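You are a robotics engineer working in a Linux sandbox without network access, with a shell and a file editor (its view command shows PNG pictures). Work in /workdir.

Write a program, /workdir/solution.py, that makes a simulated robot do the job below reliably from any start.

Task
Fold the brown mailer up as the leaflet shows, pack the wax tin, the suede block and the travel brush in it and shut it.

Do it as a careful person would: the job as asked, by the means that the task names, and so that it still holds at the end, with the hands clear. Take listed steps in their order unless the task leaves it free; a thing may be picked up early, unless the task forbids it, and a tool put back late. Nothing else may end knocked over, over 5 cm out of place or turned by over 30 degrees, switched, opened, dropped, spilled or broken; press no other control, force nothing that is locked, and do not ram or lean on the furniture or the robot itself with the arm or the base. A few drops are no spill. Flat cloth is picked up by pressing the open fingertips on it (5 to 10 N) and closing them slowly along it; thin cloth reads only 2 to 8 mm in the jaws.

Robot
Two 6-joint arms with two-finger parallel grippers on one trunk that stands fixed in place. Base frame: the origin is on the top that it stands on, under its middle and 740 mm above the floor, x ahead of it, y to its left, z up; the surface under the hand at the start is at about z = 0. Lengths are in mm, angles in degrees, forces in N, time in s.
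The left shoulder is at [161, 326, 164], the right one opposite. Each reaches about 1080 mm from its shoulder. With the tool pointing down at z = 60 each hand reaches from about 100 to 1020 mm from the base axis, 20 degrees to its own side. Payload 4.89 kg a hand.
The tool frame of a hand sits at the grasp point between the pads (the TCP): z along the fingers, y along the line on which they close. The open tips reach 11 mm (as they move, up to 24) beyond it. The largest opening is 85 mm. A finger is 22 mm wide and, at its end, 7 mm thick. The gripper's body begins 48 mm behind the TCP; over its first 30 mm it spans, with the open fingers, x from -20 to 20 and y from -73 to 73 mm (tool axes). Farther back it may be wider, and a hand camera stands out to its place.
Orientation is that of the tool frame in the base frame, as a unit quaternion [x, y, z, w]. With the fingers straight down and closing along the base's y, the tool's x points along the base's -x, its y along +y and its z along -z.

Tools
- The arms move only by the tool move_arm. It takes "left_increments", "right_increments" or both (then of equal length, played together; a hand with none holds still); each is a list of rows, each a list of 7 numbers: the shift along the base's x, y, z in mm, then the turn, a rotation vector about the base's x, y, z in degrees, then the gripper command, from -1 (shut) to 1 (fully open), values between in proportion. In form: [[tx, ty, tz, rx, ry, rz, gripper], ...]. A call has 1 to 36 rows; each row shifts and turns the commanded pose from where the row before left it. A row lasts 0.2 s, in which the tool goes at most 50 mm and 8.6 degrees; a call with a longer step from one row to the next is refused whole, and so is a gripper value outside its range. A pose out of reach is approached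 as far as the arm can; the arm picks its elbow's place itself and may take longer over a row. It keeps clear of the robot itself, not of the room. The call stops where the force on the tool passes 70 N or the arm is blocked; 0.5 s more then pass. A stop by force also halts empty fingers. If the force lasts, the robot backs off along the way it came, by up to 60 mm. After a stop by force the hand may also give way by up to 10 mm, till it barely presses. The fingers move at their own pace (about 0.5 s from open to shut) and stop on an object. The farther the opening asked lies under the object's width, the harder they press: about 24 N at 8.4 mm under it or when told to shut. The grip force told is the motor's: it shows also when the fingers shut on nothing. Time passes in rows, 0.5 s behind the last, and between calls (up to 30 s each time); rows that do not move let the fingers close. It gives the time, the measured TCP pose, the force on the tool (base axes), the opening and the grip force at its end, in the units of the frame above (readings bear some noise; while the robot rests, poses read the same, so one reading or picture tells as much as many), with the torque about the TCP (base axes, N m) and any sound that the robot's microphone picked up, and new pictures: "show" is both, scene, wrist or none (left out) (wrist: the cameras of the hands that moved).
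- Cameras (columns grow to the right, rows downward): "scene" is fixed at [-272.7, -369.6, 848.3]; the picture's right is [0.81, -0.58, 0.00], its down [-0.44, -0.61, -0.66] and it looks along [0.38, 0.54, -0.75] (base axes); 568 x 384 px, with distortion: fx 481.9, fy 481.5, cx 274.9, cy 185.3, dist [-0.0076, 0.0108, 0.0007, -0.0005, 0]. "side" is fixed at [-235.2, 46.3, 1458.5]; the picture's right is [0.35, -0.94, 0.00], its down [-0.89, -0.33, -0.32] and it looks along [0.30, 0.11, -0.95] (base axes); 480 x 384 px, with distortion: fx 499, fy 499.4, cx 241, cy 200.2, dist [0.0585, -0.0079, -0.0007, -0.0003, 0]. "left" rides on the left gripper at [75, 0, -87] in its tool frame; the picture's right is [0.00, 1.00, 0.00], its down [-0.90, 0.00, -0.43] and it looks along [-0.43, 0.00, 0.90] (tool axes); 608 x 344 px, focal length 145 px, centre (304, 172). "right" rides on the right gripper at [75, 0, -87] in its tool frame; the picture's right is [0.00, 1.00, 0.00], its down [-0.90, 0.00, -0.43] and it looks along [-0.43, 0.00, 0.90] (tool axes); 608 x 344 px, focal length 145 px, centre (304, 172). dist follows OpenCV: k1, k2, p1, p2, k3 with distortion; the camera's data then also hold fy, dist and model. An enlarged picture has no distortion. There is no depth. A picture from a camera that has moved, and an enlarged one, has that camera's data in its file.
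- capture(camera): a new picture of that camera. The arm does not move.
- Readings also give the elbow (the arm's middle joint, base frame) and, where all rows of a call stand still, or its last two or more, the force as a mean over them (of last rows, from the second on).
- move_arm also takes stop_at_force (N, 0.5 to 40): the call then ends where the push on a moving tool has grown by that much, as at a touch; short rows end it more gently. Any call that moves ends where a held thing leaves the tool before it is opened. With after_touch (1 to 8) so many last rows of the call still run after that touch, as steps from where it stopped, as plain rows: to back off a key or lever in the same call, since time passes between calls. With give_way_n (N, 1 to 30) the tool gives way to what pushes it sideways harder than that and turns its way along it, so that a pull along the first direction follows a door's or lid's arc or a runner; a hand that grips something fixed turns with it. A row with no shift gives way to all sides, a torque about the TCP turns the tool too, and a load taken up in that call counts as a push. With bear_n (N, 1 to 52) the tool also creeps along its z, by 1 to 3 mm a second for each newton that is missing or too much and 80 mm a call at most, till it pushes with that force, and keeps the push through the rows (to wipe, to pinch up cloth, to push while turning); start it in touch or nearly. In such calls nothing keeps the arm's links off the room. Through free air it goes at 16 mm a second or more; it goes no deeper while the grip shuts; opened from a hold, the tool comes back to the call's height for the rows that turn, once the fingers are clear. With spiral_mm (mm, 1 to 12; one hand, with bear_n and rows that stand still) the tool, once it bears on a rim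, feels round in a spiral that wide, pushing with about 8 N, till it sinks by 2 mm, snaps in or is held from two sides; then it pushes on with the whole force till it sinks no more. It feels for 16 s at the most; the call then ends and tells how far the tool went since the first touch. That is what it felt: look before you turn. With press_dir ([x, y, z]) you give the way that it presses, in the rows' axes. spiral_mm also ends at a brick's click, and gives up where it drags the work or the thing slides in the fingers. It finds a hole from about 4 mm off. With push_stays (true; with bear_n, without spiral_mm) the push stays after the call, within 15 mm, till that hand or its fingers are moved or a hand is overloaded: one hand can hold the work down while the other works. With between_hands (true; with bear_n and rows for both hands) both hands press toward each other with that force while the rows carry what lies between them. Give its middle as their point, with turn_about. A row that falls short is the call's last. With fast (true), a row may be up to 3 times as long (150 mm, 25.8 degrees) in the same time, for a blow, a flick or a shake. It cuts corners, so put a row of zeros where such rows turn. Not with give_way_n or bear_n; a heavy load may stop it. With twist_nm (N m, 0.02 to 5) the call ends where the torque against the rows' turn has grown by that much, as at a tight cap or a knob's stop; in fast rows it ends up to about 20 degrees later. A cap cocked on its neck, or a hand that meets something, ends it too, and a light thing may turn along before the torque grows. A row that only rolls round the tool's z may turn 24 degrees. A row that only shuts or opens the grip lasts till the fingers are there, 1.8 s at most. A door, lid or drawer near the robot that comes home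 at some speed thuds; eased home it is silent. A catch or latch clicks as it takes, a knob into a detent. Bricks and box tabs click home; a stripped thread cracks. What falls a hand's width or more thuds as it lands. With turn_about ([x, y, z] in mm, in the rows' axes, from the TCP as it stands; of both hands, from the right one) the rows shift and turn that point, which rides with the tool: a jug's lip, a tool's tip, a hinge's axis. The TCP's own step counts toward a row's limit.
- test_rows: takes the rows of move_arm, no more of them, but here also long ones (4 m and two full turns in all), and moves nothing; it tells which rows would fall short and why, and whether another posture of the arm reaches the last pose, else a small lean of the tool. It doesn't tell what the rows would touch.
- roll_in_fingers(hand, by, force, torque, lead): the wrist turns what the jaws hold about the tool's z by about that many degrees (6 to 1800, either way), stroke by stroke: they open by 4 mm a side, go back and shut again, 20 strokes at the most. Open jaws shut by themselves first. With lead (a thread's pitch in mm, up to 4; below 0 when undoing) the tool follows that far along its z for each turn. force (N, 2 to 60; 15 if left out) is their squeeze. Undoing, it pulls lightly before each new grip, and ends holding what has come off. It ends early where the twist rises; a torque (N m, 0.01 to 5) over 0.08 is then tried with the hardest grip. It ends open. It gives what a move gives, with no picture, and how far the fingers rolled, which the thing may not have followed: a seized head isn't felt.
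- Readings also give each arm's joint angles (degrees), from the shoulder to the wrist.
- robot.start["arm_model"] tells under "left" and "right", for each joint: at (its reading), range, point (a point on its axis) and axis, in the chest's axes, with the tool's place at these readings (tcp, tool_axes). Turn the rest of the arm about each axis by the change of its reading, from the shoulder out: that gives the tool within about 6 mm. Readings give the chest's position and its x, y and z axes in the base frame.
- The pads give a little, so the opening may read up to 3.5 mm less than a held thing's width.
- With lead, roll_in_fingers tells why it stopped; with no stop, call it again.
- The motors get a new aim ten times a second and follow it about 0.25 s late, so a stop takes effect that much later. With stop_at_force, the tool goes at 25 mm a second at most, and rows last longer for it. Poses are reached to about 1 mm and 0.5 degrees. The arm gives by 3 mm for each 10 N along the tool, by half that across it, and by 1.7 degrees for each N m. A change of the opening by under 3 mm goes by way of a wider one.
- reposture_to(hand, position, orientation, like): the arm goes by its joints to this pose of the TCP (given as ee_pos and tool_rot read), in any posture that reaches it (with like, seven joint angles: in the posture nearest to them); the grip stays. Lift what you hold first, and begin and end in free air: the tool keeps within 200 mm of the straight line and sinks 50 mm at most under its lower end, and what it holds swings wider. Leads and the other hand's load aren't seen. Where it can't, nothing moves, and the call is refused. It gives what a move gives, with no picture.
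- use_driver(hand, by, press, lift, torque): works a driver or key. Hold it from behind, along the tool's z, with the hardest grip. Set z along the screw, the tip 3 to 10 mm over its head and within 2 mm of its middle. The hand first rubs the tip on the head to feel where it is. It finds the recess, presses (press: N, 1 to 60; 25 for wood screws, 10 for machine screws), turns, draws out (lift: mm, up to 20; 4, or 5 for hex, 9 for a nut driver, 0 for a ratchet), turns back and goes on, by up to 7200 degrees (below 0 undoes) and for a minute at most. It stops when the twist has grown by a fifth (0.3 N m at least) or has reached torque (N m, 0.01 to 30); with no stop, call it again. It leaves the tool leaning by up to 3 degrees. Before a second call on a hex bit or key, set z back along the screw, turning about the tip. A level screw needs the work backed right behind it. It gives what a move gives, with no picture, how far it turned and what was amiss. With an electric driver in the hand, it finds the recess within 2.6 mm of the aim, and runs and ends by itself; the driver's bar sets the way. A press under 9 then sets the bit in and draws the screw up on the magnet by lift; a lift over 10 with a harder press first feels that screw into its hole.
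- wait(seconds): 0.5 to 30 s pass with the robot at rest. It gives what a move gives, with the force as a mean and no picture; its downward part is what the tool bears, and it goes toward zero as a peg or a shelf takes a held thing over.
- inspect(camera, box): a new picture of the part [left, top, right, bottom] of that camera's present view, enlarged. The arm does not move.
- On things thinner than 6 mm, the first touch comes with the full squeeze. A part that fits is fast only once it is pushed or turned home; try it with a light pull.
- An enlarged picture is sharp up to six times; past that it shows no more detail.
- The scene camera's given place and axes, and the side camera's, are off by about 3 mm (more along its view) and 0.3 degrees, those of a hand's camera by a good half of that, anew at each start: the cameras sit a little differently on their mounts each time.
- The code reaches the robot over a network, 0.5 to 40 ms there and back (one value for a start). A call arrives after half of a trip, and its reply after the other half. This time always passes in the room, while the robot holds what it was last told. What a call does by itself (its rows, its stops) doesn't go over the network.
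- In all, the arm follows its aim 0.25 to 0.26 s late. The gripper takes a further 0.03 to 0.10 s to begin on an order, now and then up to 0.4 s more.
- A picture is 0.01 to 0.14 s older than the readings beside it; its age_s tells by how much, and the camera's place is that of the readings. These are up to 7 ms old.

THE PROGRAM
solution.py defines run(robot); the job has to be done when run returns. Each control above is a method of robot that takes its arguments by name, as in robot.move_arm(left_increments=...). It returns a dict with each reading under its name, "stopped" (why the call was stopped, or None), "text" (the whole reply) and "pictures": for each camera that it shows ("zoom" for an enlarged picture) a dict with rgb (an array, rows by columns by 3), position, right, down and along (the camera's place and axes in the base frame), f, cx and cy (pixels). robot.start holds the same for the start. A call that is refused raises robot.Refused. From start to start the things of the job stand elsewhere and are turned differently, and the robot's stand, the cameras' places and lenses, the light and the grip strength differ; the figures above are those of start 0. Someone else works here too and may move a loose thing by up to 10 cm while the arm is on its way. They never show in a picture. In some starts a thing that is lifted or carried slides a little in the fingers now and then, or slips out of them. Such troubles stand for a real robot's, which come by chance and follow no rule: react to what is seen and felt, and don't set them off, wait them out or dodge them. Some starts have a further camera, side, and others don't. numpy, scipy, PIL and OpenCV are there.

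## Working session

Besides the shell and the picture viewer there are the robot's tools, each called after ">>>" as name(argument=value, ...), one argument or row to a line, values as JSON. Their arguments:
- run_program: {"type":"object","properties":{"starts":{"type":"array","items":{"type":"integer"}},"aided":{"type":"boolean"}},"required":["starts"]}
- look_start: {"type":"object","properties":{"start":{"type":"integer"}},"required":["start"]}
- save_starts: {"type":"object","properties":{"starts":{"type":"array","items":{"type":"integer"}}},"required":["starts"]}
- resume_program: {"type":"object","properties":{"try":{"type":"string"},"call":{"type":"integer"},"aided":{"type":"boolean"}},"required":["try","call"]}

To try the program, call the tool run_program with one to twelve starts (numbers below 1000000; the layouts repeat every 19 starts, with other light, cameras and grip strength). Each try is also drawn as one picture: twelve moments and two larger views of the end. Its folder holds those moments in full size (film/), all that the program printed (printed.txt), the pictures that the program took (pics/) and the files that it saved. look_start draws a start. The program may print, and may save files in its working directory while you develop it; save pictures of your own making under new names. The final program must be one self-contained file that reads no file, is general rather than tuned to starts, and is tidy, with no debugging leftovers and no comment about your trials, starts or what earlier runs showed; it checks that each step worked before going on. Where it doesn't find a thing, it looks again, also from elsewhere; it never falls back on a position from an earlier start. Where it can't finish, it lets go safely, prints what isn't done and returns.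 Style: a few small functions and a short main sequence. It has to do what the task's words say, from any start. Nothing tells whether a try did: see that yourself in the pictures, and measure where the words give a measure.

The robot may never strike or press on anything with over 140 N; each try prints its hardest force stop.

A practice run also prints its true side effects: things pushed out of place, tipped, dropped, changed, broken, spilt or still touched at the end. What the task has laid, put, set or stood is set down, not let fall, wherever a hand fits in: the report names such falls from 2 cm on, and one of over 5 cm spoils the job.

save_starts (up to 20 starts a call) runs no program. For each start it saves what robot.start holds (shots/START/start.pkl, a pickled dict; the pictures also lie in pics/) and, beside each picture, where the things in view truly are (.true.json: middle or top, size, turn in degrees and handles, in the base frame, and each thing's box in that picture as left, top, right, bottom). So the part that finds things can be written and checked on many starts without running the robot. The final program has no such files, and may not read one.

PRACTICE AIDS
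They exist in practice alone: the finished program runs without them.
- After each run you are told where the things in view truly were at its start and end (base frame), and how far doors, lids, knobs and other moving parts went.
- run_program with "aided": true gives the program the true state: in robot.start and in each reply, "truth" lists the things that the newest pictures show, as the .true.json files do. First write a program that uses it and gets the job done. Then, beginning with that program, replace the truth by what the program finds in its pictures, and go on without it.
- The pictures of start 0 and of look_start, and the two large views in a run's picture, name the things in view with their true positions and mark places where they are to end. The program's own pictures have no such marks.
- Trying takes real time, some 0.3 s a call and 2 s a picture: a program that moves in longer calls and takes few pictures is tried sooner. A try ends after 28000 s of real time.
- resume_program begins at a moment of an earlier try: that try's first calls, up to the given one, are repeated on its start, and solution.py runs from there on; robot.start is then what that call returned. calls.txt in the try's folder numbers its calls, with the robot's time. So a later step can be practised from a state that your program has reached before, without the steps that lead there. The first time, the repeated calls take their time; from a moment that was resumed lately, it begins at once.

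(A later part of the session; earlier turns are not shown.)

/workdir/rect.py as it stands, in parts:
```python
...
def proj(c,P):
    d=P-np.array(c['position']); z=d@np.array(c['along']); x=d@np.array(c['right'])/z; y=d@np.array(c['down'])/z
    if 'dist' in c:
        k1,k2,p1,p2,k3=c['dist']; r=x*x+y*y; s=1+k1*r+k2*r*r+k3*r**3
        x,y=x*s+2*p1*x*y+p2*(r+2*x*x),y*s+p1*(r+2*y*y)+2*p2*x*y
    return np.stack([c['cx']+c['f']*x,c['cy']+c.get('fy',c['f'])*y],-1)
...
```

```bash
mkdir -p /workdir/loc; cd /workdir/loc; cat > sim.py <<'E'
"""My own rough stand-in model (measured dimensions) for designing motions offline."""
import numpy as np, mujoco as mj, cv2, copy, pickle
from scipy.spatial.transform import Rotation as Rot
T=1.5
def s(*a): return ' '.join(f'{v/1000:.6f}' for v in a)
def rect(x0,x1,y0,y1): return [(x0,y0),(x1,y0),(x1,y1),(x0,y1)]
EAR=[(83.6,51.5),(125,51.5),(128.5,55),(128.5,93),(103,107.5),(83.6,109)]
WING=[(77.8,112.5),(90,116),(100,121),(110,128),(120,138),(131.5,152),(131.5,181.5),(77.8,200)]
TUCK=[(74,205.6)]+[(52+22*np.cos(a),239.5+22*np.sin(a)) for a in np.radians([0,22,45,68,90])]
TUCK+=[(-x,y) for x,y in TUCK[::-1]]
def mir(P,sx,sy=1): return [(x*sx,y*sy) for x,y in P]
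# name: parent, pivot, axis, crease length, polygons
PAN={'floor':(None,None,None,0,[rect(-79.7,79.7,-48.6,48.6)]+[mir(rect(79.7,85.6,10.5,48.6),a,b) for a in(1,-1) for b in(1,-1)]+[mir(rect(83.3,85.6,-10.5,10.5),a) for a in(1,-1)]),
 'front':('floor',(0,-48.7),(-1,0),167,[rect(-83.3,-10.5,-110,-49),rect(10.5,83.3,-110,-49),rect(-10.5,10.5,-100,-49)]),
 'back':('floor',(0,48.7),(1,0),167,[rect(-83.3,83.3,49,110.2)]),
 'lid':('back',(0,110.4),(1,0),155,[rect(-77.4,77.4,110.6,205.1)]),
 'tuck':('lid',(0,205.3),(1,0),148,[TUCK])}
for n,a in(('R',1),('L',-1)):
    PAN.update({'fe'+n:('front',(83.3*a,-80),(0,-a),58,[mir(EAR,a,-1)]),'be'+n:('back',(83.3*a,80),(0,-a),58,[mir(EAR,a)]),
     'w'+n:('lid',(77.5*a,157),(0,-a),88,[mir(WING,a)]),'o'+n:('floor',(85.8*a,0),(0,-a),97,[mir(rect(86,147.6,-49,49),a)]),
     't'+n:('o'+n,(147.8*a,0),(0,-a),95,[mir(rect(148,152.1,-47,47),a)]),
     'i'+n:('t'+n,(152.3*a,0),(0,-a),93,[mir([(152.5,-46.5),(213.3,-43.3),(213.3,43.3),(152.5,46.5)],a)])})
HINGES=[n for n in PAN if n!='floor']
def xml(P):
    meshes=[]
    def prism(name,poly,z0,z1):
        meshes.append(f'<mesh name="{name}" vertex="'+' '.join(s(x,y,z) for x,y in poly for z in(z0,z1))+'"/>')
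    def panel(n):
        par,piv,ax,L,polys=PAN[n]; o=''
        if par: o+=f'<joint name="{n}" pos="{s(*piv,T/2)}" axis="{ax[0]} {ax[1]} 0" range="-172 172" stiffness="{P["k"]*L}" damping="{P["k"]*L*0.03}" armature="2e-6"/>'
        for i,p in enumerate(polys):
            p=np.array(p,float); lo,hi=p.min(0),p.max(0)
            if len(p)==4 and len(set(p[:,0]))==2 and len(set(p[:,1]))==2: o+=f'<geom name="{n}.{i}" class="card" type="box" pos="{s(*(lo+hi)/2,T/2)}" size="{s(*(hi-lo)/2,T/2)}"/>'
            else: prism(f'{n}{i}',p,0,T); o+=f'<geom name="{n}.{i}" class="card" type="mesh" mesh="{n}{i}"/>'
        for c in PAN:
            if PAN[c][0]==n: o+=f'<body name="{c}">{panel(c)}</body>'
        return o
    def hull(name,pts,xw): meshes.append(f'<mesh name="{name}" vertex="'+' '.join(s(x,y,z) for y,z in pts for x in(-xw,xw))+'"/>')
    def bar(name,a,b,r,xw): hull(name,[(p[0]+r*np.cos(t),p[1]+r*np.sin(t)) for p in(a,b) for t in np.arange(8)*np.pi/4+np.pi/8],xw)
    bar('driver',(0,0),(31.5,-4.1),5.5,19.5); bar('coupler',(0,0),(6.1,47.6),6,7); bar('spring',(0,0),(37,44),6,19.5)
    hull('follower',[(5,-3),(5,3),(-12,14),(-24.5,14),(-24.5,4),(-18,0),(0,-5.5)],13.5)
    hull('finger',[(-24.5,13),(-11.5,13),(-13,45),(-18.5,50.8),(-24.5,50.8)],10.7)
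    meshes.append('<mesh name="palm" vertex="'+' '.join([s(37.5*np.cos(t),37.5*np.sin(t),z) for t in np.arange(16)*np.pi/8 for z in(-150,-102)]+[s(x,y,z) for x,y,z in[(a*31,b*37,-82) for a in(1,-1) for b in(1,-1)]+[(a*19,b*18,-62) for a in(1,-1) for b in(1,-1)]])+'"/>')
    def hand(h,bit):
        c=f'contype="{bit}" conaffinity="{7^bit}" class="hand"'
        o=f'<body name="{h}" gravcomp="1"><inertial pos="0 0 0" mass="1" diaginertia=".005 .005 .005"/>'
        for i,k in enumerate((2200,2200,3000)): o+=f'<joint name="{h}{i}" type="slide" axis="{" ".join(str(int(i==j)) for j in range(3))}" stiffness="{k}" damping="{k*.06}"/>'
        o+=f'<joint name="{h}3" type="ball" stiffness="34" damping="2"/>'
        o+=f'<geom name="{h}.palm" {c} type="mesh" mesh="palm"/><geom name="{h}.palm2" {c} type="box" pos="{s(0,0,-56)}" size="{s(10,14,7)}"/><geom name="{h}.box" {c} type="box" pos="{s(-41.5,0,-101.5)}" size="{s(11.5,12,18.5)}"/>'
        o+=f'<geom name="{h}.cam" {c} type="box" pos="{s(81,0,-99)}" size="{s(16,21,16)}" rgba=".2 .2 .6 1"/><geom name="{h}.mount" {c} type="box" pos="{s(55,0,-125)}" size="{s(30,15,12)}"/>'
        o+=f'<geom name="{h}.wrist" {c} type="cylinder" pos="{s(0,0,-220)}" size="{s(41,75)}" rgba=".7 .8 .9 1"/>'
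        for f,q in(('a','1 0 0 0'),('b','0 0 0 1')):
            n=h+f; G='gravcomp="1"'; J='axis="1 0 0" armature=".001"'
            o+=f'''<body quat="{q}" {G}><body name="{n}d" pos="{s(0,30.6,-83.5)}" {G}><joint name="{n}d" axis="1 0 0" range="0 46" armature=".005" damping=".1" solreflimit=".005 1" solimplimit=".95 .99 .001"/><geom name="{n}.driver" {c} type="mesh" mesh="driver"/>
<body name="{n}c" pos="{s(0,31.5,-4.1)}" {G}><joint {J} range="-90 0" solreflimit=".005 1" solimplimit=".95 .99 .001"/><geom name="{n}.coupler" {c} type="mesh" mesh="coupler"/></body></body>
<body name="{n}s" pos="{s(0,13.2,-77.5)}" {G}><joint {J} range="-17 46" stiffness=".05" springref="150" damping=".00125"/><geom name="{n}.spring" {c} type="mesh" mesh="spring"/>
<body name="{n}f" pos="{s(0,55,37.5)}" {G}><joint {J} pos="{s(0,-18,6.5)}" range="-50 50"/><geom name="{n}.follower" {c} type="mesh" mesh="follower"/><geom name="{n}.finger" {c} type="mesh" mesh="finger"/>
<geom name="{n}.pad" {c} type="box" pos="{s(0,-22,32.27)}" size="{s(11,3.5,18.75)}" rgba=".35 .35 .35 1"/><site name="{n}" pos="{s(0,-25.5,40)}"/></body></body></body>'''
        return o+'</body>'
    body=f'<body name="floor"><freejoint name="floor"/>{panel("floor")}</body>'+hand('left',2)+hand('right',4)
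    for n,g,m,col in(('tin',f'type="cylinder" size="{s(26,8.5)}"',.04,'.6 .1 .1'),('block',f'type="box" size="{s(29,13.5,8)}"',.02,'.1 .3 .7'),('brush',f'type="box" size="{s(40,14,11)}"',.025,'.9 .5 .2')):
        body+=f'<body name="{n}"><freejoint name="{n}"/><geom name="{n}" {g} mass="{m}" rgba="{col} 1" friction=".6" conaffinity="7"/></body>'
    eq=''.join(f'<connect anchor="0 0 0" body1="{h}{f}f" body2="{h}{f}c" solimp=".95 .99 .001" solref=".005 1"/>' for h in('left','right') for f in'ab')+''.join(f'<joint joint1="{h}ad" joint2="{h}bd" solimp=".95 .99 .001" solref=".005 1"/>' for h in('left','right'))
    eq+=''.join(f'<connect name="latch{n}" site1="tab{n}" site2="slot{n}" active="false" solref=".02 1" solimp=".95 .99 .001"/>' for n in'RL')
    for n,a in(('R',1),('L',-1)):
        body=body.replace(f'<body name="i{n}">',f'<body name="i{n}"><site name="tab{n}" pos="{s(213.3*a,0,T/2)}"/>').replace('<freejoint name="floor"/>',f'<freejoint name="floor"/><site name="slot{n}" pos="{s(81.3*a,0,1.75)}"/>')
    act=''.join(f'<general name="{h}" joint="{h}ad" biastype="affine" gainprm="50" biasprm="0 -50 -2" forcerange="-2.6 2.6"/>' for h in('left','right'))
    return f'''<mujoco><option timestep="0.001" cone="elliptic" impratio="10" integrator="implicitfast"/><default><geom solref=".003 1" solimp=".98 .998 .0003" friction="{P['mu']}"/>
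<default class="card"><geom density="300" priority="1" conaffinity="7" rgba=".75 .58 .38 1"/></default><default class="hand"><geom mass=".01" rgba=".25 .25 .25 1" friction=".8"/></default></default>
<asset>{''.join(meshes)}</asset><worldbody><geom name="table" type="plane" size="2 2 .1" conaffinity="7" rgba=".45 .6 .45 1"/>{body}</worldbody><equality>{eq}</equality><actuator>{act}</actuator></mujoco>'''
HANDS=('left','right')
class Sim:
    class Refused(Exception): pass
    def __init__(S,blank=(280,0,-90),items=((200,-330,0),(330,330,0),(330,-330,0)),mu=.37,k=6e-4,seed=0,err=0):
        S.m=m=mj.MjModel.from_xml_string(xml(dict(mu=mu,k=k))); S.d=d=mj.MjData(m); S.rng=np.random.default_rng(seed)
        def put(n,x,y,a,z): d.joint(n).qpos[:]=[x/1e3,y/1e3,z/1e3,np.cos(np.radians(a)/2),0,0,np.sin(np.radians(a)/2)]
        put('floor',*blank,0)
        for n,p,z in zip(('tin','block','brush'),items,(8.5,8,11)): put(n,*p,z)
        S.cmd={h:[np.array([300,250.*a,300]),Rot.from_quat([0,1,0,0]),1.] for h,a in zip(HANDS,(1,-1))}
        S.err={h:S.rng.normal(0,err,3) for h in HANDS}
        S.qa=np.array([m.joint(n).qposadr[0] for n in HINGES]); S.ha={h:m.joint(h+'0').qposadr[0] for h in HANDS}
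        for h in HANDS: S.aim(h,*S.cmd[h]); d.qpos[S.ha[h]:S.ha[h]+7]=m.qpos_spring[S.ha[h]:S.ha[h]+7]
        S.plast=np.zeros(len(HINGES)); S.visc=S.plast.copy(); S.seen={}; S.frames=[]; S.film=None; S.fmax=0
        S.gh=np.array([{'l':0,'r':1}.get(m.geom(i).name[0],-1) if m.geom(i).name[:4] in('left','righ') else -1 for i in range(m.ngeom)])
        S.tick(20); S.start=S.read()
    def aim(S,h,p,R,g):
        a=S.ha[h]; S.m.qpos_spring[a:a+3]=(p+S.err[h])/1e3; S.m.qpos_spring[a+3:a+7]=np.roll(R.as_quat(),1)
        w=(g+1)*42.5; u=S.d.actuator(h).ctrl; want=np.radians(40.06)-np.arcsin((w/2+7.5-13.2)/57.5)+(.06 if g<=-1 else 0)
        u[0]+=np.clip(want-u[0],-.016,.016)
    def tick(S,n=1):
        m,d=S.m,S.d
        for _ in range(n):
            mj.mj_step(m,d,10); q=np.degrees(d.qpos[S.qa]); r=S.plast
            for sg in(1,-1):
                fw=(sg*q-10)/1.85; go=(sg*r>=0)&(fw>sg*r); r[go]=sg*fw[go]
                back=(sg*r>0)&(sg*(r+S.visc-q)>32); r[back]=sg*np.maximum(sg*(q-S.visc)[back]+32,0)
            e=q-r-S.visc; S.visc+=.01/4*np.where(abs(e)>8,(.19*(q-r)-S.visc)*(np.sign(.19*(q-r)-S.visc)==np.sign(e)),0)
            m.qpos_spring[S.qa]=np.radians(r+S.visc)
            for s_ in'RL':
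                if np.linalg.norm(d.site('tab'+s_).xpos-d.site('slot'+s_).xpos)<.0015: d.eq_active[m.eq('latch'+s_).id]=1
            if round(d.time*100)%5==0: S.contacts()
            if S.film and round(d.time*100)%S.film==0: S.frames.append((d.time,d.qpos.copy()))
    def contacts(S):
        F=np.zeros((2,3)); f=np.zeros(6); c=S.d.contact
        for i in np.nonzero((S.gh[c.geom1]>=0)|(S.gh[c.geom2]>=0))[0]:
            mj.mj_contactForce(S.m,S.d,i,f); w=c.frame[i].reshape(3,3).T@f[:3]; a,b=c.geom1[i],c.geom2[i]
            if S.gh[b]>=0: F[S.gh[b]]+=w
            if S.gh[a]>=0: F[S.gh[a]]-=w
            if S.gh[a]<0: a,b=b,a
            na,nb=S.m.geom(a).name,S.m.geom(b).name
            k=na[0].upper()+'.'+na.split('.')[1]+'>'+(nb if S.gh[b]>=0 else nb.split('.')[0]); S.seen[k]=max(S.seen.get(k,0),f[0])
        S.fmax=max(S.fmax,np.linalg.norm(F,axis=1).max()); return F
    def pose(S,h): b=S.d.body(h); return b.xpos*1e3,Rot.from_quat(np.roll(b.xquat,-1))
    def read(S,stopped=None):
        F=S.contacts(); o={'time':S.d.time,'stopped':stopped,'text':'','pictures':{}}
        for i,h in enumerate(HANDS):
            p,R=S.pose(h); o[h+'_ee_pos']=p.copy(); o[h+'_tool_rot']=R.as_quat(); o[h+'_ft_force']=F[i]+S.rng.normal(0,.4,3)
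            o[h+'_opening']=round(float(np.linalg.norm(S.d.site(h+'a').xpos-S.d.site(h+'b').xpos)*1e3),1)
        return o
    def hold(S,n):
        for _ in range(n):
            for h in HANDS: S.aim(h,*S.cmd[h])
            S.tick()
    def wait(S,seconds): S.hold(int(seconds*100)); return S.read()
    def move_arm(S,left_increments=None,right_increments=None,stop_at_force=None,**kw):
        rows={h:np.array(r) for h,r in zip(HANDS,(left_increments,right_increments)) if r is not None}; F0=S.contacts(); stop=None
        for k in range(len(next(iter(rows.values())))):
            assert k<36 and all(np.linalg.norm(r[k,:3])<=50.01 and np.linalg.norm(r[k,3:6])<=8.61 for r in rows.values())
            n=max(20,int(max(np.linalg.norm(r[k,:3]) for r in rows.values())*4)) if stop_at_force else 20
            for j in range(n):
                for h,r in rows.items(): c=S.cmd[h]; c[0]=c[0]+r[k,:3]/n; c[1]=Rot.from_rotvec(np.radians(r[k,3:6])/n)*c[1]; c[2]=r[k,6]
                S.hold(1)
                if j%4==3:
                    F=S.contacts()
                    if np.linalg.norm(F,axis=1).max()>70: stop='force 70'
                    if stop_at_force and any(np.linalg.norm(F[i]-F0[i])>stop_at_force for i,h in enumerate(HANDS) if h in rows): stop='touch'
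                if stop: break
            if stop:
                for h in rows: S.cmd[h][0]=S.pose(h)[0]-S.err[h]
                break
        S.hold(50); return S.read(stop)
    def blank(S):
        b=S.d.body('floor'); R=b.xmat.reshape(3,3); return b.xpos*1e3,np.degrees(np.arctan2(R[1,0],R[0,0])),np.degrees(np.arccos(min(1,R[2,2])))
    def angles(S): return dict(zip(HINGES,np.degrees(S.d.qpos[S.qa])))
    def say(S,tag=''):
        p,y,t=S.blank(); print(f'{tag} t={S.d.time:.1f} [{p[0]:.1f} {p[1]:.1f} {p[2]:.1f} {y:.1f} {t:.0f}]',' '.join(f'{k}={v:.0f}' for k,v in S.angles().items() if abs(v)>2),'|',' '.join(f'{k}:{v:.0f}' for k,v in S.seen.items() if v>.3)); S.seen={}
    def save(S,f): pickle.dump((S.d.qpos.copy(),S.d.ctrl.copy(),S.d.eq_active.copy(),S.d.time,S.plast,S.visc,S.cmd),open(f,'wb'))
    def load(S,f):
        S.d.qpos[:],S.d.ctrl[:],S.d.eq_active[:],S.d.time,S.plast,S.visc,S.cmd=pickle.load(open(f,'rb')); S.d.qvel[:]=0; S.m.qpos_spring[S.qa]=np.radians(S.plast+S.visc); S.hold(10); S.start=S.read(); return S
    def view(S,az=-60,el=25,at=(0,20,60),span=380,W=300,H=240,qpos=None,origin=(280,0,-90)):
        m=S.m; d=S.d
        if qpos is not None: d=mj.MjData(m); d.qpos[:]=qpos; mj.mj_kinematics(m,d)
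        B=Rot.from_euler('z',origin[2],degrees=True).as_matrix(); c=(B@np.array(at,float)+[*origin[:2],0])/1e3; a,e=np.radians([az+origin[2],el])
        f=-np.array([np.cos(a)*np.cos(e),np.sin(a)*np.cos(e),np.sin(e)]); r=np.cross(f,[0,0,1]); r/=np.linalg.norm(r); dn=np.cross(f,r)
        u,v=np.meshgrid(np.arange(W)-W/2,np.arange(H)-H/2); D=f+(u[...,None]*r+v[...,None]*dn)*span/W/1500; D/=np.linalg.norm(D,axis=2,keepdims=True)
        g=np.zeros(W*H,np.int32); z=np.zeros(W*H); N=np.zeros(W*H*3)
        mj.mj_multiRay(m,d,c-1.5*f,D.ravel(),None,1,-1,g,z,N,W*H,5.)
        sh=.55+.45*np.abs(N.reshape(-1,3)@np.array([.3,.5,.81])); im=(m.geom_rgba[g,:3][:,::-1]*sh[:,None]*255); im[g<0]=230; im=im.reshape(H,W,3); b=m.geom_bodyid[g].reshape(H,W)
        im[:,1:][b[:,1:]!=b[:,:-1]]*=.5; im[1:][b[1:]!=b[:-1]]*=.5
        return im.astype(np.uint8)
    def sheet(S,f,n=8,t=None,cols=4,**kw):
        fr=[x for x in S.frames if t is None or t[0]<=x[0]<=t[1]]; ims=[]
        for i in np.linspace(0,len(fr)-1,n).astype(int): im=S.view(qpos=fr[i][1],**kw); cv2.putText(im,f'{fr[i][0]:.1f}',(3,13),0,.45,(0,0,0),1); ims.append(im)
        cv2.imwrite(f,np.vstack([np.hstack(ims[i:i+cols]) for i in range(0,n,cols)]))
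E
cat > t0.py <<'E'
from sim import *
import time
S=Sim(); t=time.time(); S.wait(2); print(time.time()-t); S.say()
S.move_arm(left_increments=[[0,-30,-45,0,0,0,-1]]*6,right_increments=[[0,25,-40,0,0,0,1]]*6); r=S.move_arm(left_increments=[[0,0,-3,0,0,0,-1]]*3);print(r); S.say()
t=time.time(); cv2.imwrite('v.png',np.hstack([S.view(W=450,H=350,span=500),S.view(az=-90,el=5,W=450,H=350,span=400,at=(0,0,120))])); print(time.time()-t)
E
python3 t0.py
```

```text
0.780386209487915
 t=2.2 [280.0 -0.0 -0.0 -90.0 0]  | Traceback (most recent call last):
  File "/workdir/loc/t0.py", line 4, in <module>
    S.move_arm(left_increments=[[0,-30,-45,0,0,0,-1]]*6,right_increments=[[0,25,-40,0,0,0,1]]*6); r=S.move_arm(left_increments=[[0,0,-3,0,0,0,-1]]*3);print(r); S.say()
    ~~~~~~~~~~^^^^^^^^^^^^^^^^^^^^^^^^^^^^^^^^^^^^^^^^^^^^^^^^^^^^^^^^^^^^^^^^^^^^^^^^^^^^^^^^^^
  File "/workdir/loc/sim.py", line 128, in move_arm
    assert k<36 and all(np.linalg.norm(r[k,:3])<=50.01 and np.linalg.norm(r[k,3:6])<=8.61 for r in rows.values())
           ^^^^^^^^^^^^^^^^^^^^^^^^^^^^^^^^^^^^^^^^^^^^^^^^^^^^^^^^^^^^^^^^^^^^^^^^^^^^^^^^^^^^^^^^^^^^^^^^^^^^^^
AssertionError
```

```bash
cd /workdir/loc; sed -i 's/\[0,-30,-45,0,0,0,-1\]/[0,-20,-45,0,0,0,-1]/' t0.py; cat >> t0.py <<'E'
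d=S.d;m=S.m
print(d.ncon,d.nefc,m.nv,d.solver_niter[:5])
for name,f in [('base',lambda:0),('sparse',lambda:setattr(m.opt,'jacobian',1)),('dense',lambda:setattr(m.opt,'jacobian',0)),('tol',lambda:setattr(m.opt,'tolerance',1e-6)),('pyr',lambda:setattr(m.opt,'cone',0))]:
    f(); t=time.time(); mj.mj_step(m,d,1000); print(name,time.time()-t,d.solver_niter[:4])
E
python3 t0.py
```

```text
0.9759178161621094
 t=2.2 [280.0 -0.0 -0.0 -90.0 0]  | 
{'time': 5.000000000000004, 'stopped': None, 'text': '', 'pictures': {}, 'left_ee_pos': array([300.00157677, 130.00237404,  25.58830043]), 'left_tool_rot': array([-5.49133961e-09,  9.99999996e-01, -7.94967674e-05, -3.28561836e-05]), 'left_ft_force': array([ 0.36484191,  0.04284591, 13.46737017]), 'left_opening': 2.8, 'right_ee_pos': array([ 300., -100.,   60.]), 'right_tool_rot': array([ 4.28696505e-36,  1.00000000e+00, -4.83827091e-16, -2.21922126e-35]), 'right_ft_force': array([-0.36869015, -0.18309033,  0.08807805]), 'right_opening': 84.5}
 t=5.0 [280.0 -0.0 0.0 -90.0 0]  | L.pad>oL:4
0.35372352600097656
57 193 68 [1 1 1 0 0]
base 0.3091464042663574 [1 1 1 0]
sparse 0.3385138511657715 [1 1 1 0]
dense 0.3244771957397461 [1 1 1 0]
tol 0.32274413108825684 [1 1 1 0]
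pyr 1.4371449947357178 [11  1  1  1]
```

```bash
cd /workdir/loc; cat > t1.py <<'E'
from sim import *
import time
S=Sim(); d=S.d;m=S.m
m.jnt_range[m.joint('leftad').id,1]=m.jnt_range[m.joint('leftbd').id,1]=1
for g in(1,.5,0,-.5,-.9,-.99):
    r=S.move_arm(left_increments=[[0,0,0,0,0,0,g]]*5); print(g,(g+1)*42.5,r['left_opening'],np.degrees(d.joint('leftad').qpos),(d.site('leftb').xpos-d.body('left').xpos)*1e3, d.body('leftbf').xquat)
for fl in('mjDSBL_CONTACT','mjDSBL_MULTICCD','mjDSBL_ISLAND','mjDSBL_MIDPHASE','mjDSBL_EQUALITY'):
    if not hasattr(mj.mjtDisableBit,fl): print('no',fl); continue
    d2=copy.copy(d); m.opt.disableflags=int(getattr(mj.mjtDisableBit,fl)); t=time.time(); mj.mj_step(m,d2,1000); print(fl,time.time()-t)
m.opt.disableflags=0
for n in('mj_collision','mj_kinematics','mj_makeConstraint','mj_fwdConstraint','mj_fwdPosition','mj_fwdVelocity','mj_implicit'):
    d2=copy.copy(d); t=time.time(); [getattr(mj,n)(m,d2) for _ in range(1000)]; print(n,time.time()-t)
E
python3 t1.py
```

```text
1 85.0 84.5 [0.56552576] [  0.         -42.24694309  -0.37948682] [ 3.49852555e-05  9.99999999e-01  2.97652603e-32 -2.23076472e-32]
0.5 63.75 62.7 [13.25414511] [  0.         -31.33716336  -7.23161169] [-4.59144496e-03  9.99989459e-01 -6.19683916e-33 -2.34340267e-32]
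0 42.5 40.9 [24.62087621] [  0.         -20.46452306 -11.27491935] [-8.48373827e-03  9.99964012e-01 -3.44182597e-32 -8.74649622e-32]
-0.5 21.25 19.2 [35.37649223] [  0.          -9.58475748 -13.10288725] [-1.22384284e-02  9.99925108e-01 -6.27325399e-32  1.44477859e-32]
-0.9 4.249999999999999 1.7 [43.83806988] [  0.          -0.85399242 -13.11503204] [-1.54253973e-02  9.99881021e-01 -1.28855342e-34  1.23349430e-32]
-0.99 0.4250000000000004 2.2 [45.74608023] [  0.           1.11583079 -12.94194769] [-1.61912353e-02  9.99868913e-01 -1.52990053e-33 -1.18135275e-33]
mjDSBL_CONTACT 0.049709320068359375
mjDSBL_MULTICCD 0.3096785545349121
mjDSBL_ISLAND 0.28077220916748047
mjDSBL_MIDPHASE 0.2751045227050781
mjDSBL_EQUALITY 0.311237096786499
mj_collision 0.03656172752380371
mj_kinematics 0.0059413909912109375
mj_makeConstraint 0.041882991790771484
mj_fwdConstraint 0.09555745124816895
mj_fwdPosition 0.10613179206848145
mj_fwdVelocity 0.015617132186889648
mj_implicit 0.006706714630126953
```

View /workdir/loc/v.png

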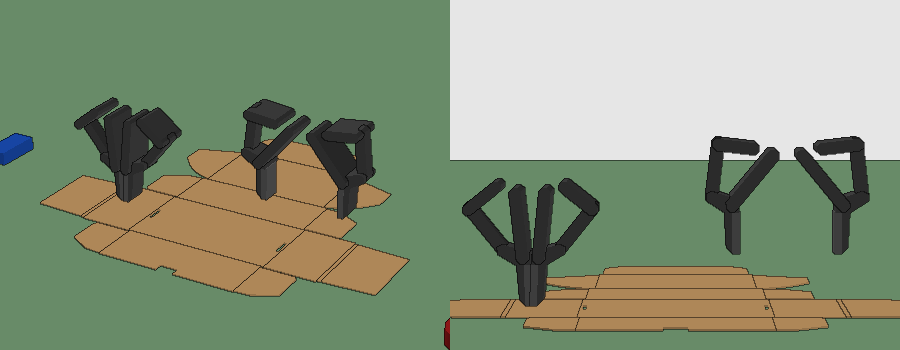

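```bash
cd /workdir/loc; python3 - <<'E'
s=open('sim.py').read()
s=s.replace('<inertial pos="0 0 0" mass="1" diaginertia=".005 .005 .005"/>','').replace('type="mesh" mesh="palm"/>','type="mesh" mesh="palm" mass=".6"/>')
s=s.replace('range="0 46" armature=".005"','range="0 44.3" armature=".005"')
s=s.replace("want=np.radians(40.06)-np.arcsin((w/2+7.5-13.2)/57.5)+(.06 if g<=-1 else 0)","want=np.radians(np.interp(w,[0,19.2,40.9,62.7,85],[44.66,35.38,24.62,13.25,.3])-.3)+(.06 if g<=-1 else 0)")
s=s.replace('timestep="0.001"','timestep="0.002"').replace('solref=".003 1"','solref=".004 1"').replace('mj.mj_step(m,d,10)','mj.mj_step(m,d,5)')
s=s.replace("""        mj.mj_multiRay(m,d,c-1.5*f,D.ravel(),None,1,-1,g,z,N,W*H,5.)""","""        mj.mj_multiRay(m,d,c-1.5*f,D.ravel(),None,1,-1,g,z,N,W*H,5.)""")
open('sim.py','w').write(s)
E
sed -i '/^d=S.d/,$d' t0.py; python3 t0.py | cut -c1-400
```

```text
0.49962663650512695
 t=2.2 [280.0 -0.0 -0.0 -90.0 0]  | 
{'time': 4.999999999999671, 'stopped': None, 'text': '', 'pictures': {}, 'left_ee_pos': array([300.001097  , 130.0018511 ,  25.69155921]), 'left_tool_rot': array([-2.05154168e-08,  9.99999990e-01, -1.32702456e-04, -4.22174721e-05]), 'left_ft_force': array([ 0.36379876,  0.04168577, 13.77705608]), 'left_opening': 0.6, 'right_ee_pos': array([ 300., -100.,   60.]), 'right_tool_rot': array([ 1.5924484
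 t=5.0 [280.0 -0.0 0.0 -90.0 0]  | L.pad>oL:4
0.46474504470825195
```

View /workdir/loc/v.png

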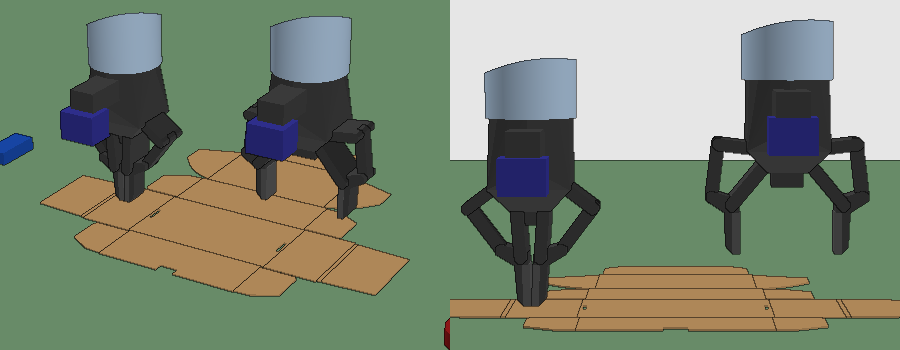

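```bash
mkdir -p /workdir/src; cd /workdir/src; cat > a_motion.py <<'E'
import numpy as np
import cv2
from collections import namedtuple
from scipy.spatial.transform import Rotation

HANDS = {-1: "left", 1: "right"}
CARD = 1.5


class Failed(Exception):
    """A step that could not be done."""


def vec(*values):
    return np.array(values, float)


def unit(degrees):
    return vec(np.cos(np.radians(degrees)), np.sin(np.radians(degrees)))


def spin(x=0.0, y=0.0, z=0.0):
    return Rotation.from_rotvec(np.radians([x, y, z]))


def tip_reach(opening):
    """How far the fingertips stand beyond the tool's centre point."""
    return np.sqrt(57.5 ** 2 - (opening / 2 - 5.5) ** 2) - 33.1


def down(camera, lean_x=0.0, lean_y=0.0):
    """Fingers down, the camera toward that bearing, the wrist leaning toward +x and +y."""
    return spin(-lean_y, lean_x) * spin(z=camera) * spin(x=180)


# A waypoint: the point between the fingertips, the tool's turn, the opening, and mm per row to get there.
Way = namedtuple("Way", "tip turn opening pace", defaults=(None, None, 45.0))


class Arms:
    """Moves the hands (-1 left, 1 right) along waypoints given in a frame on the table."""

    def __init__(self, robot):
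        self.robot, self.reading = robot, robot.start
        self.origin, self.axes = vec(0, 0, 0), spin()
        self.opening = {h: float(np.clip(self.read(h, "opening"), 0, 85)) for h in HANDS}
        self.aim = {h: self.measured(h) for h in HANDS}

    def read(self, hand, name):
        return np.array(self.reading[f"{HANDS[hand]}_{name}"], float)

    def measured(self, hand):
        return self.read(hand, "ee_pos"), Rotation.from_quat(self.read(hand, "tool_rot"))

    def set_frame(self, x, y, yaw):
        self.origin, self.axes = vec(x, y, self.origin[2]), spin(z=yaw)

    def force(self, hand):
        return self.axes.inv().apply(self.read(hand, "ft_force"))

    def local(self, pose, opening):
        tip = pose[0] + pose[1].apply([0, 0, tip_reach(max(opening, 0))])
        return Way(self.axes.inv().apply(tip - self.origin), self.axes.inv() * pose[1], opening)

    def at(self, hand):
        return self.local(self.aim[hand], self.opening[hand])

    def felt(self, hand):
        return self.local(self.measured(hand), float(np.clip(self.read(hand, "opening"), 0, 85)))

    def trust_reading(self, *hands):
        """In free air, count from where the hand really is, which cancels the arm's sag."""
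        for hand in hands:
            self.aim[hand] = self.measured(hand)

    def poses(self, hand, ways):
        """One tool pose and opening for each row along the waypoints."""
        here, out = self.at(hand), []
        for way in ways:
            way = Way(*(old if new is None else new for old, new in zip(here, way)))
            shift, turn = np.subtract(way.tip, here.tip), (way.turn * here.turn.inv()).as_rotvec()
            sweep = np.degrees(np.linalg.norm(turn))
            count = max(np.linalg.norm(shift) / way.pace, sweep / min(8.0, way.pace), 1.0)
            for part in np.linspace(0, 1, int(np.ceil(count - 1e-6)) + 1)[1:]:
                opening = here.opening + part * (way.opening - here.opening)
                tool = self.axes * Rotation.from_rotvec(part * turn) * here.turn
                tip = self.origin + self.axes.apply(here.tip + part * shift)
                out.append((tip - tool.apply([0, 0, tip_reach(max(opening, 0))]), tool, opening))
            here = way
        return out

    def move(self, paths, **options):
        """Plays each hand's waypoints together; returns why the arms stopped early, if they did."""
        plans = {h: self.poses(h, ways) for h, ways in paths.items()}
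        length = max(map(len, plans.values()))
        for first in range(0, length, 36):
            rows = {h: [] for h in plans}
            for hand, plan in plans.items():
                for i in range(first, min(first + 36, length)):
                    place, tool, opening = plan[min(i, len(plan) - 1)]
                    turn = np.degrees((tool * self.aim[hand][1].inv()).as_rotvec())
                    grip = np.clip(opening / 42.5 - 1, -1, 1)
                    rows[hand].append([float(v) for v in (*(place - self.aim[hand][0]), *turn, grip)])
                    self.aim[hand], self.opening[hand] = (place, tool), opening
            self.reading = self.robot.move_arm(**{f"{HANDS[h]}_increments": r for h, r in rows.items()}, **options)
            if self.reading["stopped"]:
                self.trust_reading(*plans)
                return self.reading["stopped"]
        return None

    def go(self, hand, *ways, **options):
        return self.move({hand: ways}, **options)


def pause(seconds):
    return [Way(None)] * round(seconds / 0.2)
E
cd ../loc; cat > base.py <<'E'
import sys,time; sys.path.insert(0,'/workdir/loc')
from sim import *
import sim
def load(*fs):
    for f in fs: exec(compile(open(f).read(),f,'exec'),globals())
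load('/workdir/src/a_motion.py')
np.set_printoptions(precision=1,suppress=True,linewidth=200)
def start(state=None,**kw):
    S=Sim(**kw)
    if state: S.load(state)
    S.film=10; A=Arms(S); A.set_frame(280,0,-90)
    if state:
        for h,n in HANDS.items(): A.aim[h]=(S.cmd[n][0].copy(),S.cmd[n][1]); A.opening[h]=(S.cmd[n][2]+1)*42.5
    return S,A
E
cat > o1.py <<'E'
from base import *
S,A=start()
def arc(hinge,out,r,angles,back=0,z0=0,**kw):
    return [Way(vec(*(hinge+out*(r*unit(a)[0]+back)),z0+r*unit(a)[1]),**kw) for a in angles]
def lift(h,hinge,out,L,upto=32):
    A.go(h,Way(vec(*(hinge+out*(L+17)),-1.0),pace=5),Way(vec(*(hinge+out*(L+8)),-1),pace=3))
    print(A.force(h))
    return arc(hinge,out,L,range(4,upto+1,4),back=8,z0=-1,pace=5)
# front wall
H=vec(35,-48.7); out=vec(0,-1)
A.move({-1:[Way(vec(-30,38,40),down(90,-15,25),0)],1:[Way(vec(*(H+out*78),15),down(-90),0)]})
A.go(-1,Way(vec(-30,38,CARD+5.5-8),pace=10)); print(A.force(-1))
w=lift(1,H,out,61.3)
A.go(1,*w,*arc(H,out,45,range(45,171,15),back=11,z0=1.5,pace=10),*arc(H,out,45,[173],back=11,z0=1.5,pace=10),*pause(.2)); S.say('front')
A.go(1,*arc(H,out,45,[150,120,90,70],back=16,z0=5,pace=20),Way(vec(35,-110,90)));S.say('rel')
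A.move({-1:[Way(vec(-30,38,100))],1:[Way(vec(80,-110,150))]})
# tuck
H=vec(30,205.3); out=vec(0,1)
A.move({-1:[Way(vec(-30,130,100),down(180,-20,-20)),Way(vec(-30,150,20))],1:[Way(vec(120,0,150),down(0)),Way(vec(30,279,100),down(90)),Way(vec(30,279,15))]})
A.go(-1,Way(vec(-30,150,CARD+5-8),pace=10)); print(A.force(-1))
w=lift(1,H,out,56.2)
A.go(1,*w,Way(vec(30,205.3+11+35/np.tan(np.radians(70)),20),pace=8));S.say('tuck')
A.go(1,Way(vec(30,290,30),pace=20),Way(vec(30,290,80)));S.say('rel')
S.save('s1.pk')
S.sheet('v.png',az=-20,el=20,at=(0,60,70),span=480,t=(4,99))
E
time python3 o1.py
```

```text
[-0.1 -1.   5.8]
[ 0.3 -4.4  3.6]
front t=14.8 [282.2 0.4 0.0 -89.7 0]  | L.pad>floor:23 L.pad>back:5 R.pad>table:4 R.pad>front:2
rel t=17.1 [282.1 0.4 0.0 -89.7 0]  | L.pad>floor:3 L.pad>back:3
[ 0.8 -0.9  6.6]
[0.6 5.5 3.5]
tuck t=30.0 [277.8 5.4 0.0 -91.2 0] tuck=11 | L.pad>floor:3 L.pad>back:3 L.pad>lid:19 L.finger>lid:6 R.pad>table:4 R.pad>tuck:6
rel t=31.7 [277.8 5.4 0.0 -91.2 0] tuck=11 | L.pad>lid:3 L.finger>lid:3
real	0m10.917s
user	0m10.529s
sys	0m0.222s
```

View /workdir/loc/v.png

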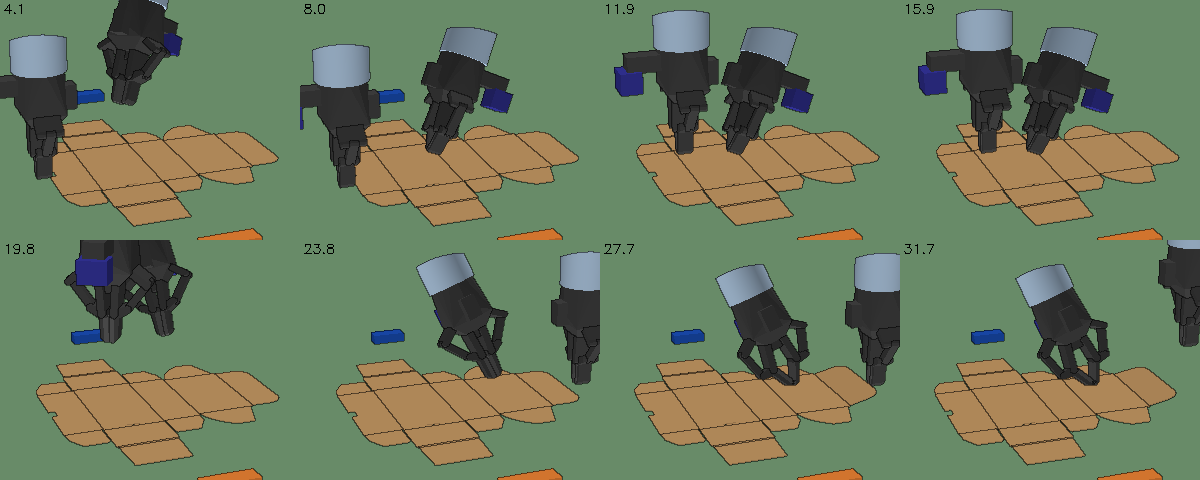

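```bash
cd /workdir/loc; python3 - <<'E'
s=open('sim.py').read()
s=s.replace("<equality>{eq}</equality>","<contact>{''.join(f'<pair geom1=\"{h}a.pad\" geom2=\"{h}b.pad\" solref=\".004 1\" solimp=\".95 .99 .001\" friction=\".7 .7\"/>' for h in HANDS)}</contact><equality>{eq}</equality>")
s=s.replace('range="0 44.3"','range="0 47"')
s=s.replace("            if S.gh[b]>=0: F[S.gh[b]]+=w","            if S.gh[a]==S.gh[b]: continue\n            if S.gh[b]>=0: F[S.gh[b]]+=w")
open('sim.py','w').write(s)
E
python3 o1.py
```

```text
[-0.7  0.3 26. ]
[ 0.2 -6.5  3.5]
front t=14.8 [282.5 0.1 -0.0 -89.4 0] front=170 feR=-68 feL=-68 | L.pad>floor:34 R.pad>table:4 R.pad>front:4
rel t=17.1 [283.0 0.2 0.0 -89.4 0] front=95 feR=-33 feL=-33 | L.pad>floor:37 R.pad>front:4
[-0.2 -1.  26.6]
[ 1.  10.   3.4]
tuck t=30.0 [278.5 4.2 0.1 -90.7 0] front=95 tuck=74 feR=-33 feL=-33 | L.pad>floor:26 L.pad>lid:36 R.pad>table:3 R.pad>tuck:6
rel t=31.7 [278.7 4.2 0.0 -90.7 0] front=95 tuck=38 feR=-33 feL=-33 | L.pad>lid:32 R.pad>tuck:1
```

```bash
cd /workdir; ls runs/009_start16/pics shots/16/pics; python3 - <<'E'
from rect import *
import glob
rows=[]
for s in (11,14,15,16):
    fs=sorted(glob.glob(f'runs/009_start{s}/pics/*.png'))
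    ims=[]
    for f in [x for x in fs if 'left' in x or 'right' in x][-2:][:1]+[f'shots/{s}/pics/000_scene.png']:
        c=load(f); print(f,np.round(c['position']))
        im=rect(c,(0,0),-90,(-700,700),(-650,500),0.26,z=0,grid=0)
        for x in range(-600,500,200): cv2.line(im,(0,int((500-x)*.26)),(8,int((500-x)*.26)),(255,255,255)); cv2.putText(im,str(x),(8,int((500-x)*.26)),0,.35,(255,255,255))
        for y in(420,0,-420): cv2.circle(im,(int((700-y)*.26),int((500-(60 if y else 0))*.26)),int((75 if y else 48)*.26),(0,0,255),1)
        ims.append(im)
    rows.append(np.vstack(ims))
cv2.imwrite('v/a.png',np.hstack(rows))
E
```

```text
runs/009_start16/pics:
000_left.json
000_left.png
000_right.json
000_right.png
000_scene.json
000_scene.png
000_side.json
000_side.png
001_left.json
001_left.png
001_right.json
001_right.png
001_scene.json
001_scene.png
002_side.json
002_side.png

shots/16/pics:
000_left.json
000_left.png
000_left.true.json
000_right.json
000_right.png
000_right.true.json
000_scene.json
000_scene.png
000_scene.true.json
000_side.json
000_side.png
000_side.true.json
runs/009_start11/pics/001_left.png [331. 276. 486.]
shots/11/pics/000_scene.png [529. 685. 775.]
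runs/009_start14/pics/001_left.png [331. 276. 487.]
shots/14/pics/000_scene.png [-310.  664. 1095.]
runs/009_start15/pics/001_left.png [328. 275. 486.]
shots/15/pics/000_scene.png [-154.  394.  866.]
runs/009_start16/pics/001_left.png [328. 276. 486.]
shots/16/pics/000_scene.png [-108.   -8.  836.]
```

View /workdir/v/a.png

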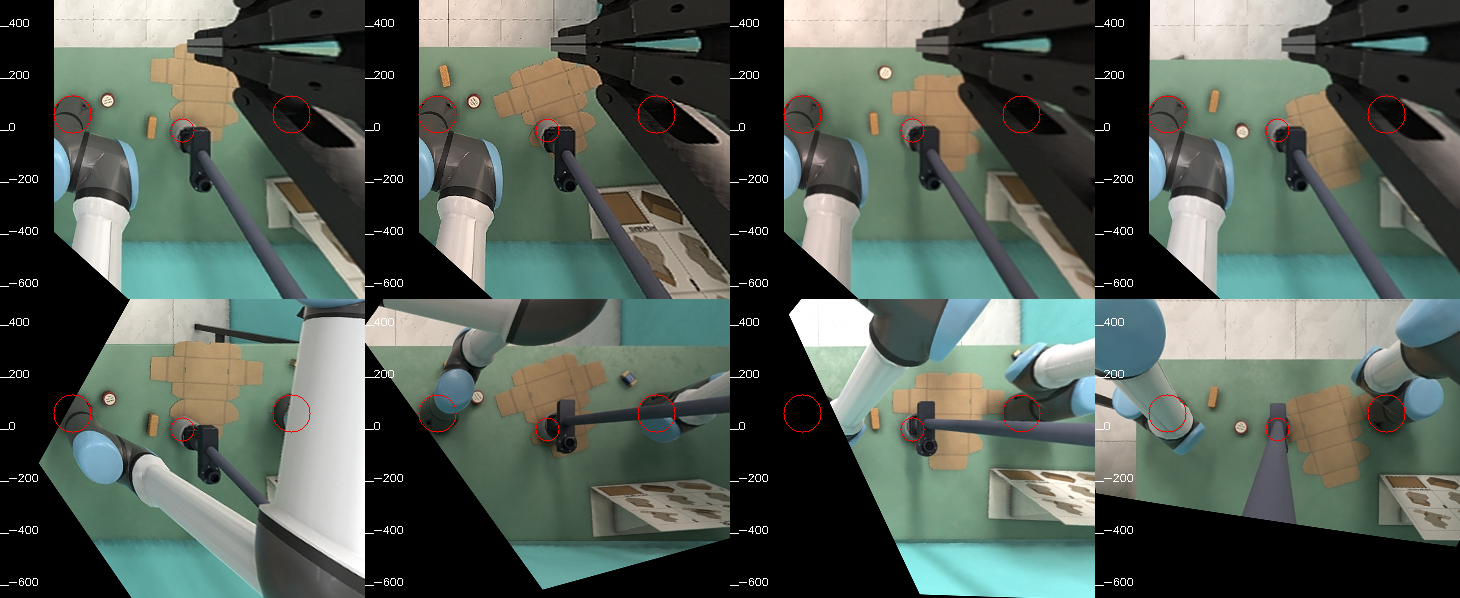

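```bash
cd /workdir/src; cat > c_fold.py <<'E'
HINGE_Y, WALL, LID, TUCK = 48.7, 61.7, 94.9, 56.2
FINGER = 11.0


def press(arms, hand, xy, turn, newtons=22.0):
    """Pins the card under the shut fingertips."""
    low = min(turn.apply([[x, y, 0] for x in (-FINGER, FINGER) for y in (-7, 7)])[:, 2])
    arms.go(hand, Way(vec(*xy, 12 - low), turn, 0))
    arms.trust_reading(hand)
    arms.go(hand, Way(vec(*xy, CARD - low), turn, pace=8), Way(vec(*xy, CARD - low - newtons / 3), pace=4))


def swing(hinge, out, radius, angles, back, up, pace):
    """Fingertip waypoints round a crease that lies on the table."""
    return [Way(vec(*(hinge + out * (radius * unit(a)[0] + back)), up + radius * unit(a)[1]), pace=pace) for a in angles]


def catch_edge(arms, hand, hinge, out, length, turn):
    """Sets the fingers' side against a flat flap's edge; returns the waypoints that start it upward."""
    beside = hinge + out * (length + FINGER + 6)
    arms.go(hand, Way(vec(*beside, 10), turn, 0))
    arms.trust_reading(hand)
    arms.go(hand, Way(vec(*beside, -1.2), turn, pace=6), Way(vec(*(beside - 9 * out), -1.2), pace=4))
    return swing(hinge, out, length, range(4, 33, 4), FINGER - 3, -1.2, 5)


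def chain(wall, lid, hand_angle, x, camera, stretch=0.0, **rest):
    """The pinch on the tuck flap that gives the back wall and the lid's crease these angles."""
    y, z = vec(HINGE_Y, CARD / 2) + WALL * unit(wall) + (LID + stretch) * unit(wall + lid) + 28 * unit(hand_angle)
    return Way(vec(x, y, z), down(camera, 0, 90 - hand_angle), **rest)


def along(way, distance, **changes):
    """The waypoint moved along its own fingers."""
    return way._replace(tip=way.tip + way.turn.apply([0, 0, distance]), **changes)


def blend(*corners, steps=6):
    """Evenly spaced values between tuples of angles."""
    return [np.add(a, np.subtract(b, a) * k / steps) for a, b in zip(corners, corners[1:]) for k in range(1, steps + 1)]
E
cd ../loc; cat > o2.py <<'E'
from base import *
import base; base.load('/workdir/src/c_fold.py'); from base import *
def tuck(S,A):
    H=vec(25,205.3); out=vec(0,1)
    A.move({-1:[Way(vec(-45,150,60),down(180,-20,-15),0)],1:[Way(vec(25,279,60),down(90),0)]})
    press(A,-1,(-45,150),down(180,-20,-15)); S.say('press')
    w=catch_edge(A,1,H,out,TUCK,down(90)); print(A.force(1))
    A.go(1,*w,Way(vec(25,205.3+11+7,25),pace=8));S.say('tuck')
    g=chain(0,0,42,25,0,opening=30)
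    A.go(1,Way(vec(25,280,40),pace=20),along(g,-55),g._replace(pace=15),Way(None,opening=0),*pause(.4));S.say('pinch')
    A.go(-1,Way(vec(-45,150,30)),Way(vec(-150,0,30),down(180,-10)))
    press(A,-1,(-150,0),down(180,-10)); S.say('press')
def zfold(S,A,e=0):
    c=lambda *a,**k:[chain(*q[:3],25,0,q[3]+e,pace=25) for q in blend(*a,**k)]
    A.go(1,*c((0,0,42,0),(25,25,65,0),(70,22,100,0),steps=3)); S.say('A')
    A.go(1,*c((70,22,100,0),(25,15,60,0),(8,0,40,2.5),steps=3)); S.say('B')
    A.go(1,*c((8,0,40,2.5),(45,-55,45,0),steps=4)); S.say('C')
    A.go(1,*c((45,-55,45,0),(110,-70,70,0),(172,-70,100,0),steps=5)); S.say('D')
    A.go(1,*c((172,-70,100,0),(90,-35,80,0))); S.say('E')
    A.go(1,Way(None,opening=40),along(A.at(1),-45,opening=40)); S.say('free')
if __name__=='__main__':
    S,A=start(); tuck(S,A); t=S.d.time; S.save('s1.pk'); zfold(S,A); S.save('s2.pk')
    S.sheet('v.png',az=-10,el=15,at=(0,100,100),span=480,t=(t-6,99))
E
python3 o2.py
```

```text
press t=7.3 [280.0 0.0 0.0 -90.0 0]  | L.pad>lid:22
[0.6 6.5 4.5]
tuck t=12.8 [276.7 2.7 -0.0 -90.9 0] tuck=78 | L.pad>lid:28 R.pad>table:4 R.pad>tuck:4
pinch t=17.9 [277.2 2.3 0.0 -90.9 0] tuck=41 | L.pad>lid:28 R.pad>tuck:28
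press t=21.6 [278.3 -1.5 0.0 -90.0 0] tuck=42 | L.pad>lid:22 R.pad>tuck:28 L.pad>iL:11
A t=24.5 [277.7 -1.4 0.0 -90.2 0] back=59 lid=37 tuck=5 | R.pad>tuck:36 L.pad>iL:13
B t=28.0 [278.0 -1.3 0.2 -90.2 0] back=5 lid=3 tuck=32 | R.pad>tuck:26 L.pad>iL:12
C t=29.3 [274.6 -0.9 0.9 -90.9 1] back=8 lid=9 tuck=29 oL=-2 iL=2 | R.pad>tuck:24 L.pad>iL:33
D t=33.8 [276.3 -1.4 0.3 -90.3 0] back=103 lid=32 tuck=-35 wL=-39 | R.pad>tuck:37 L.pad>iL:13 R.follower>tuck:1 R.finger>tuck:19 L.box>wL:1
E t=36.5 [277.3 -0.9 10.4 -90.0 1] back=56 lid=19 tuck=5 oR=-3 wL=-17 oL=-7 tL=2 iL=6 | R.follower>tuck:1 R.pad>tuck:28 L.box>wL:1 L.pad>iL:12
free t=37.4 [277.2 -1.7 0.0 -90.0 0] back=49 lid=16 tuck=-3 wL=-17 | R.pad>tuck:10 L.pad>iL:11
```

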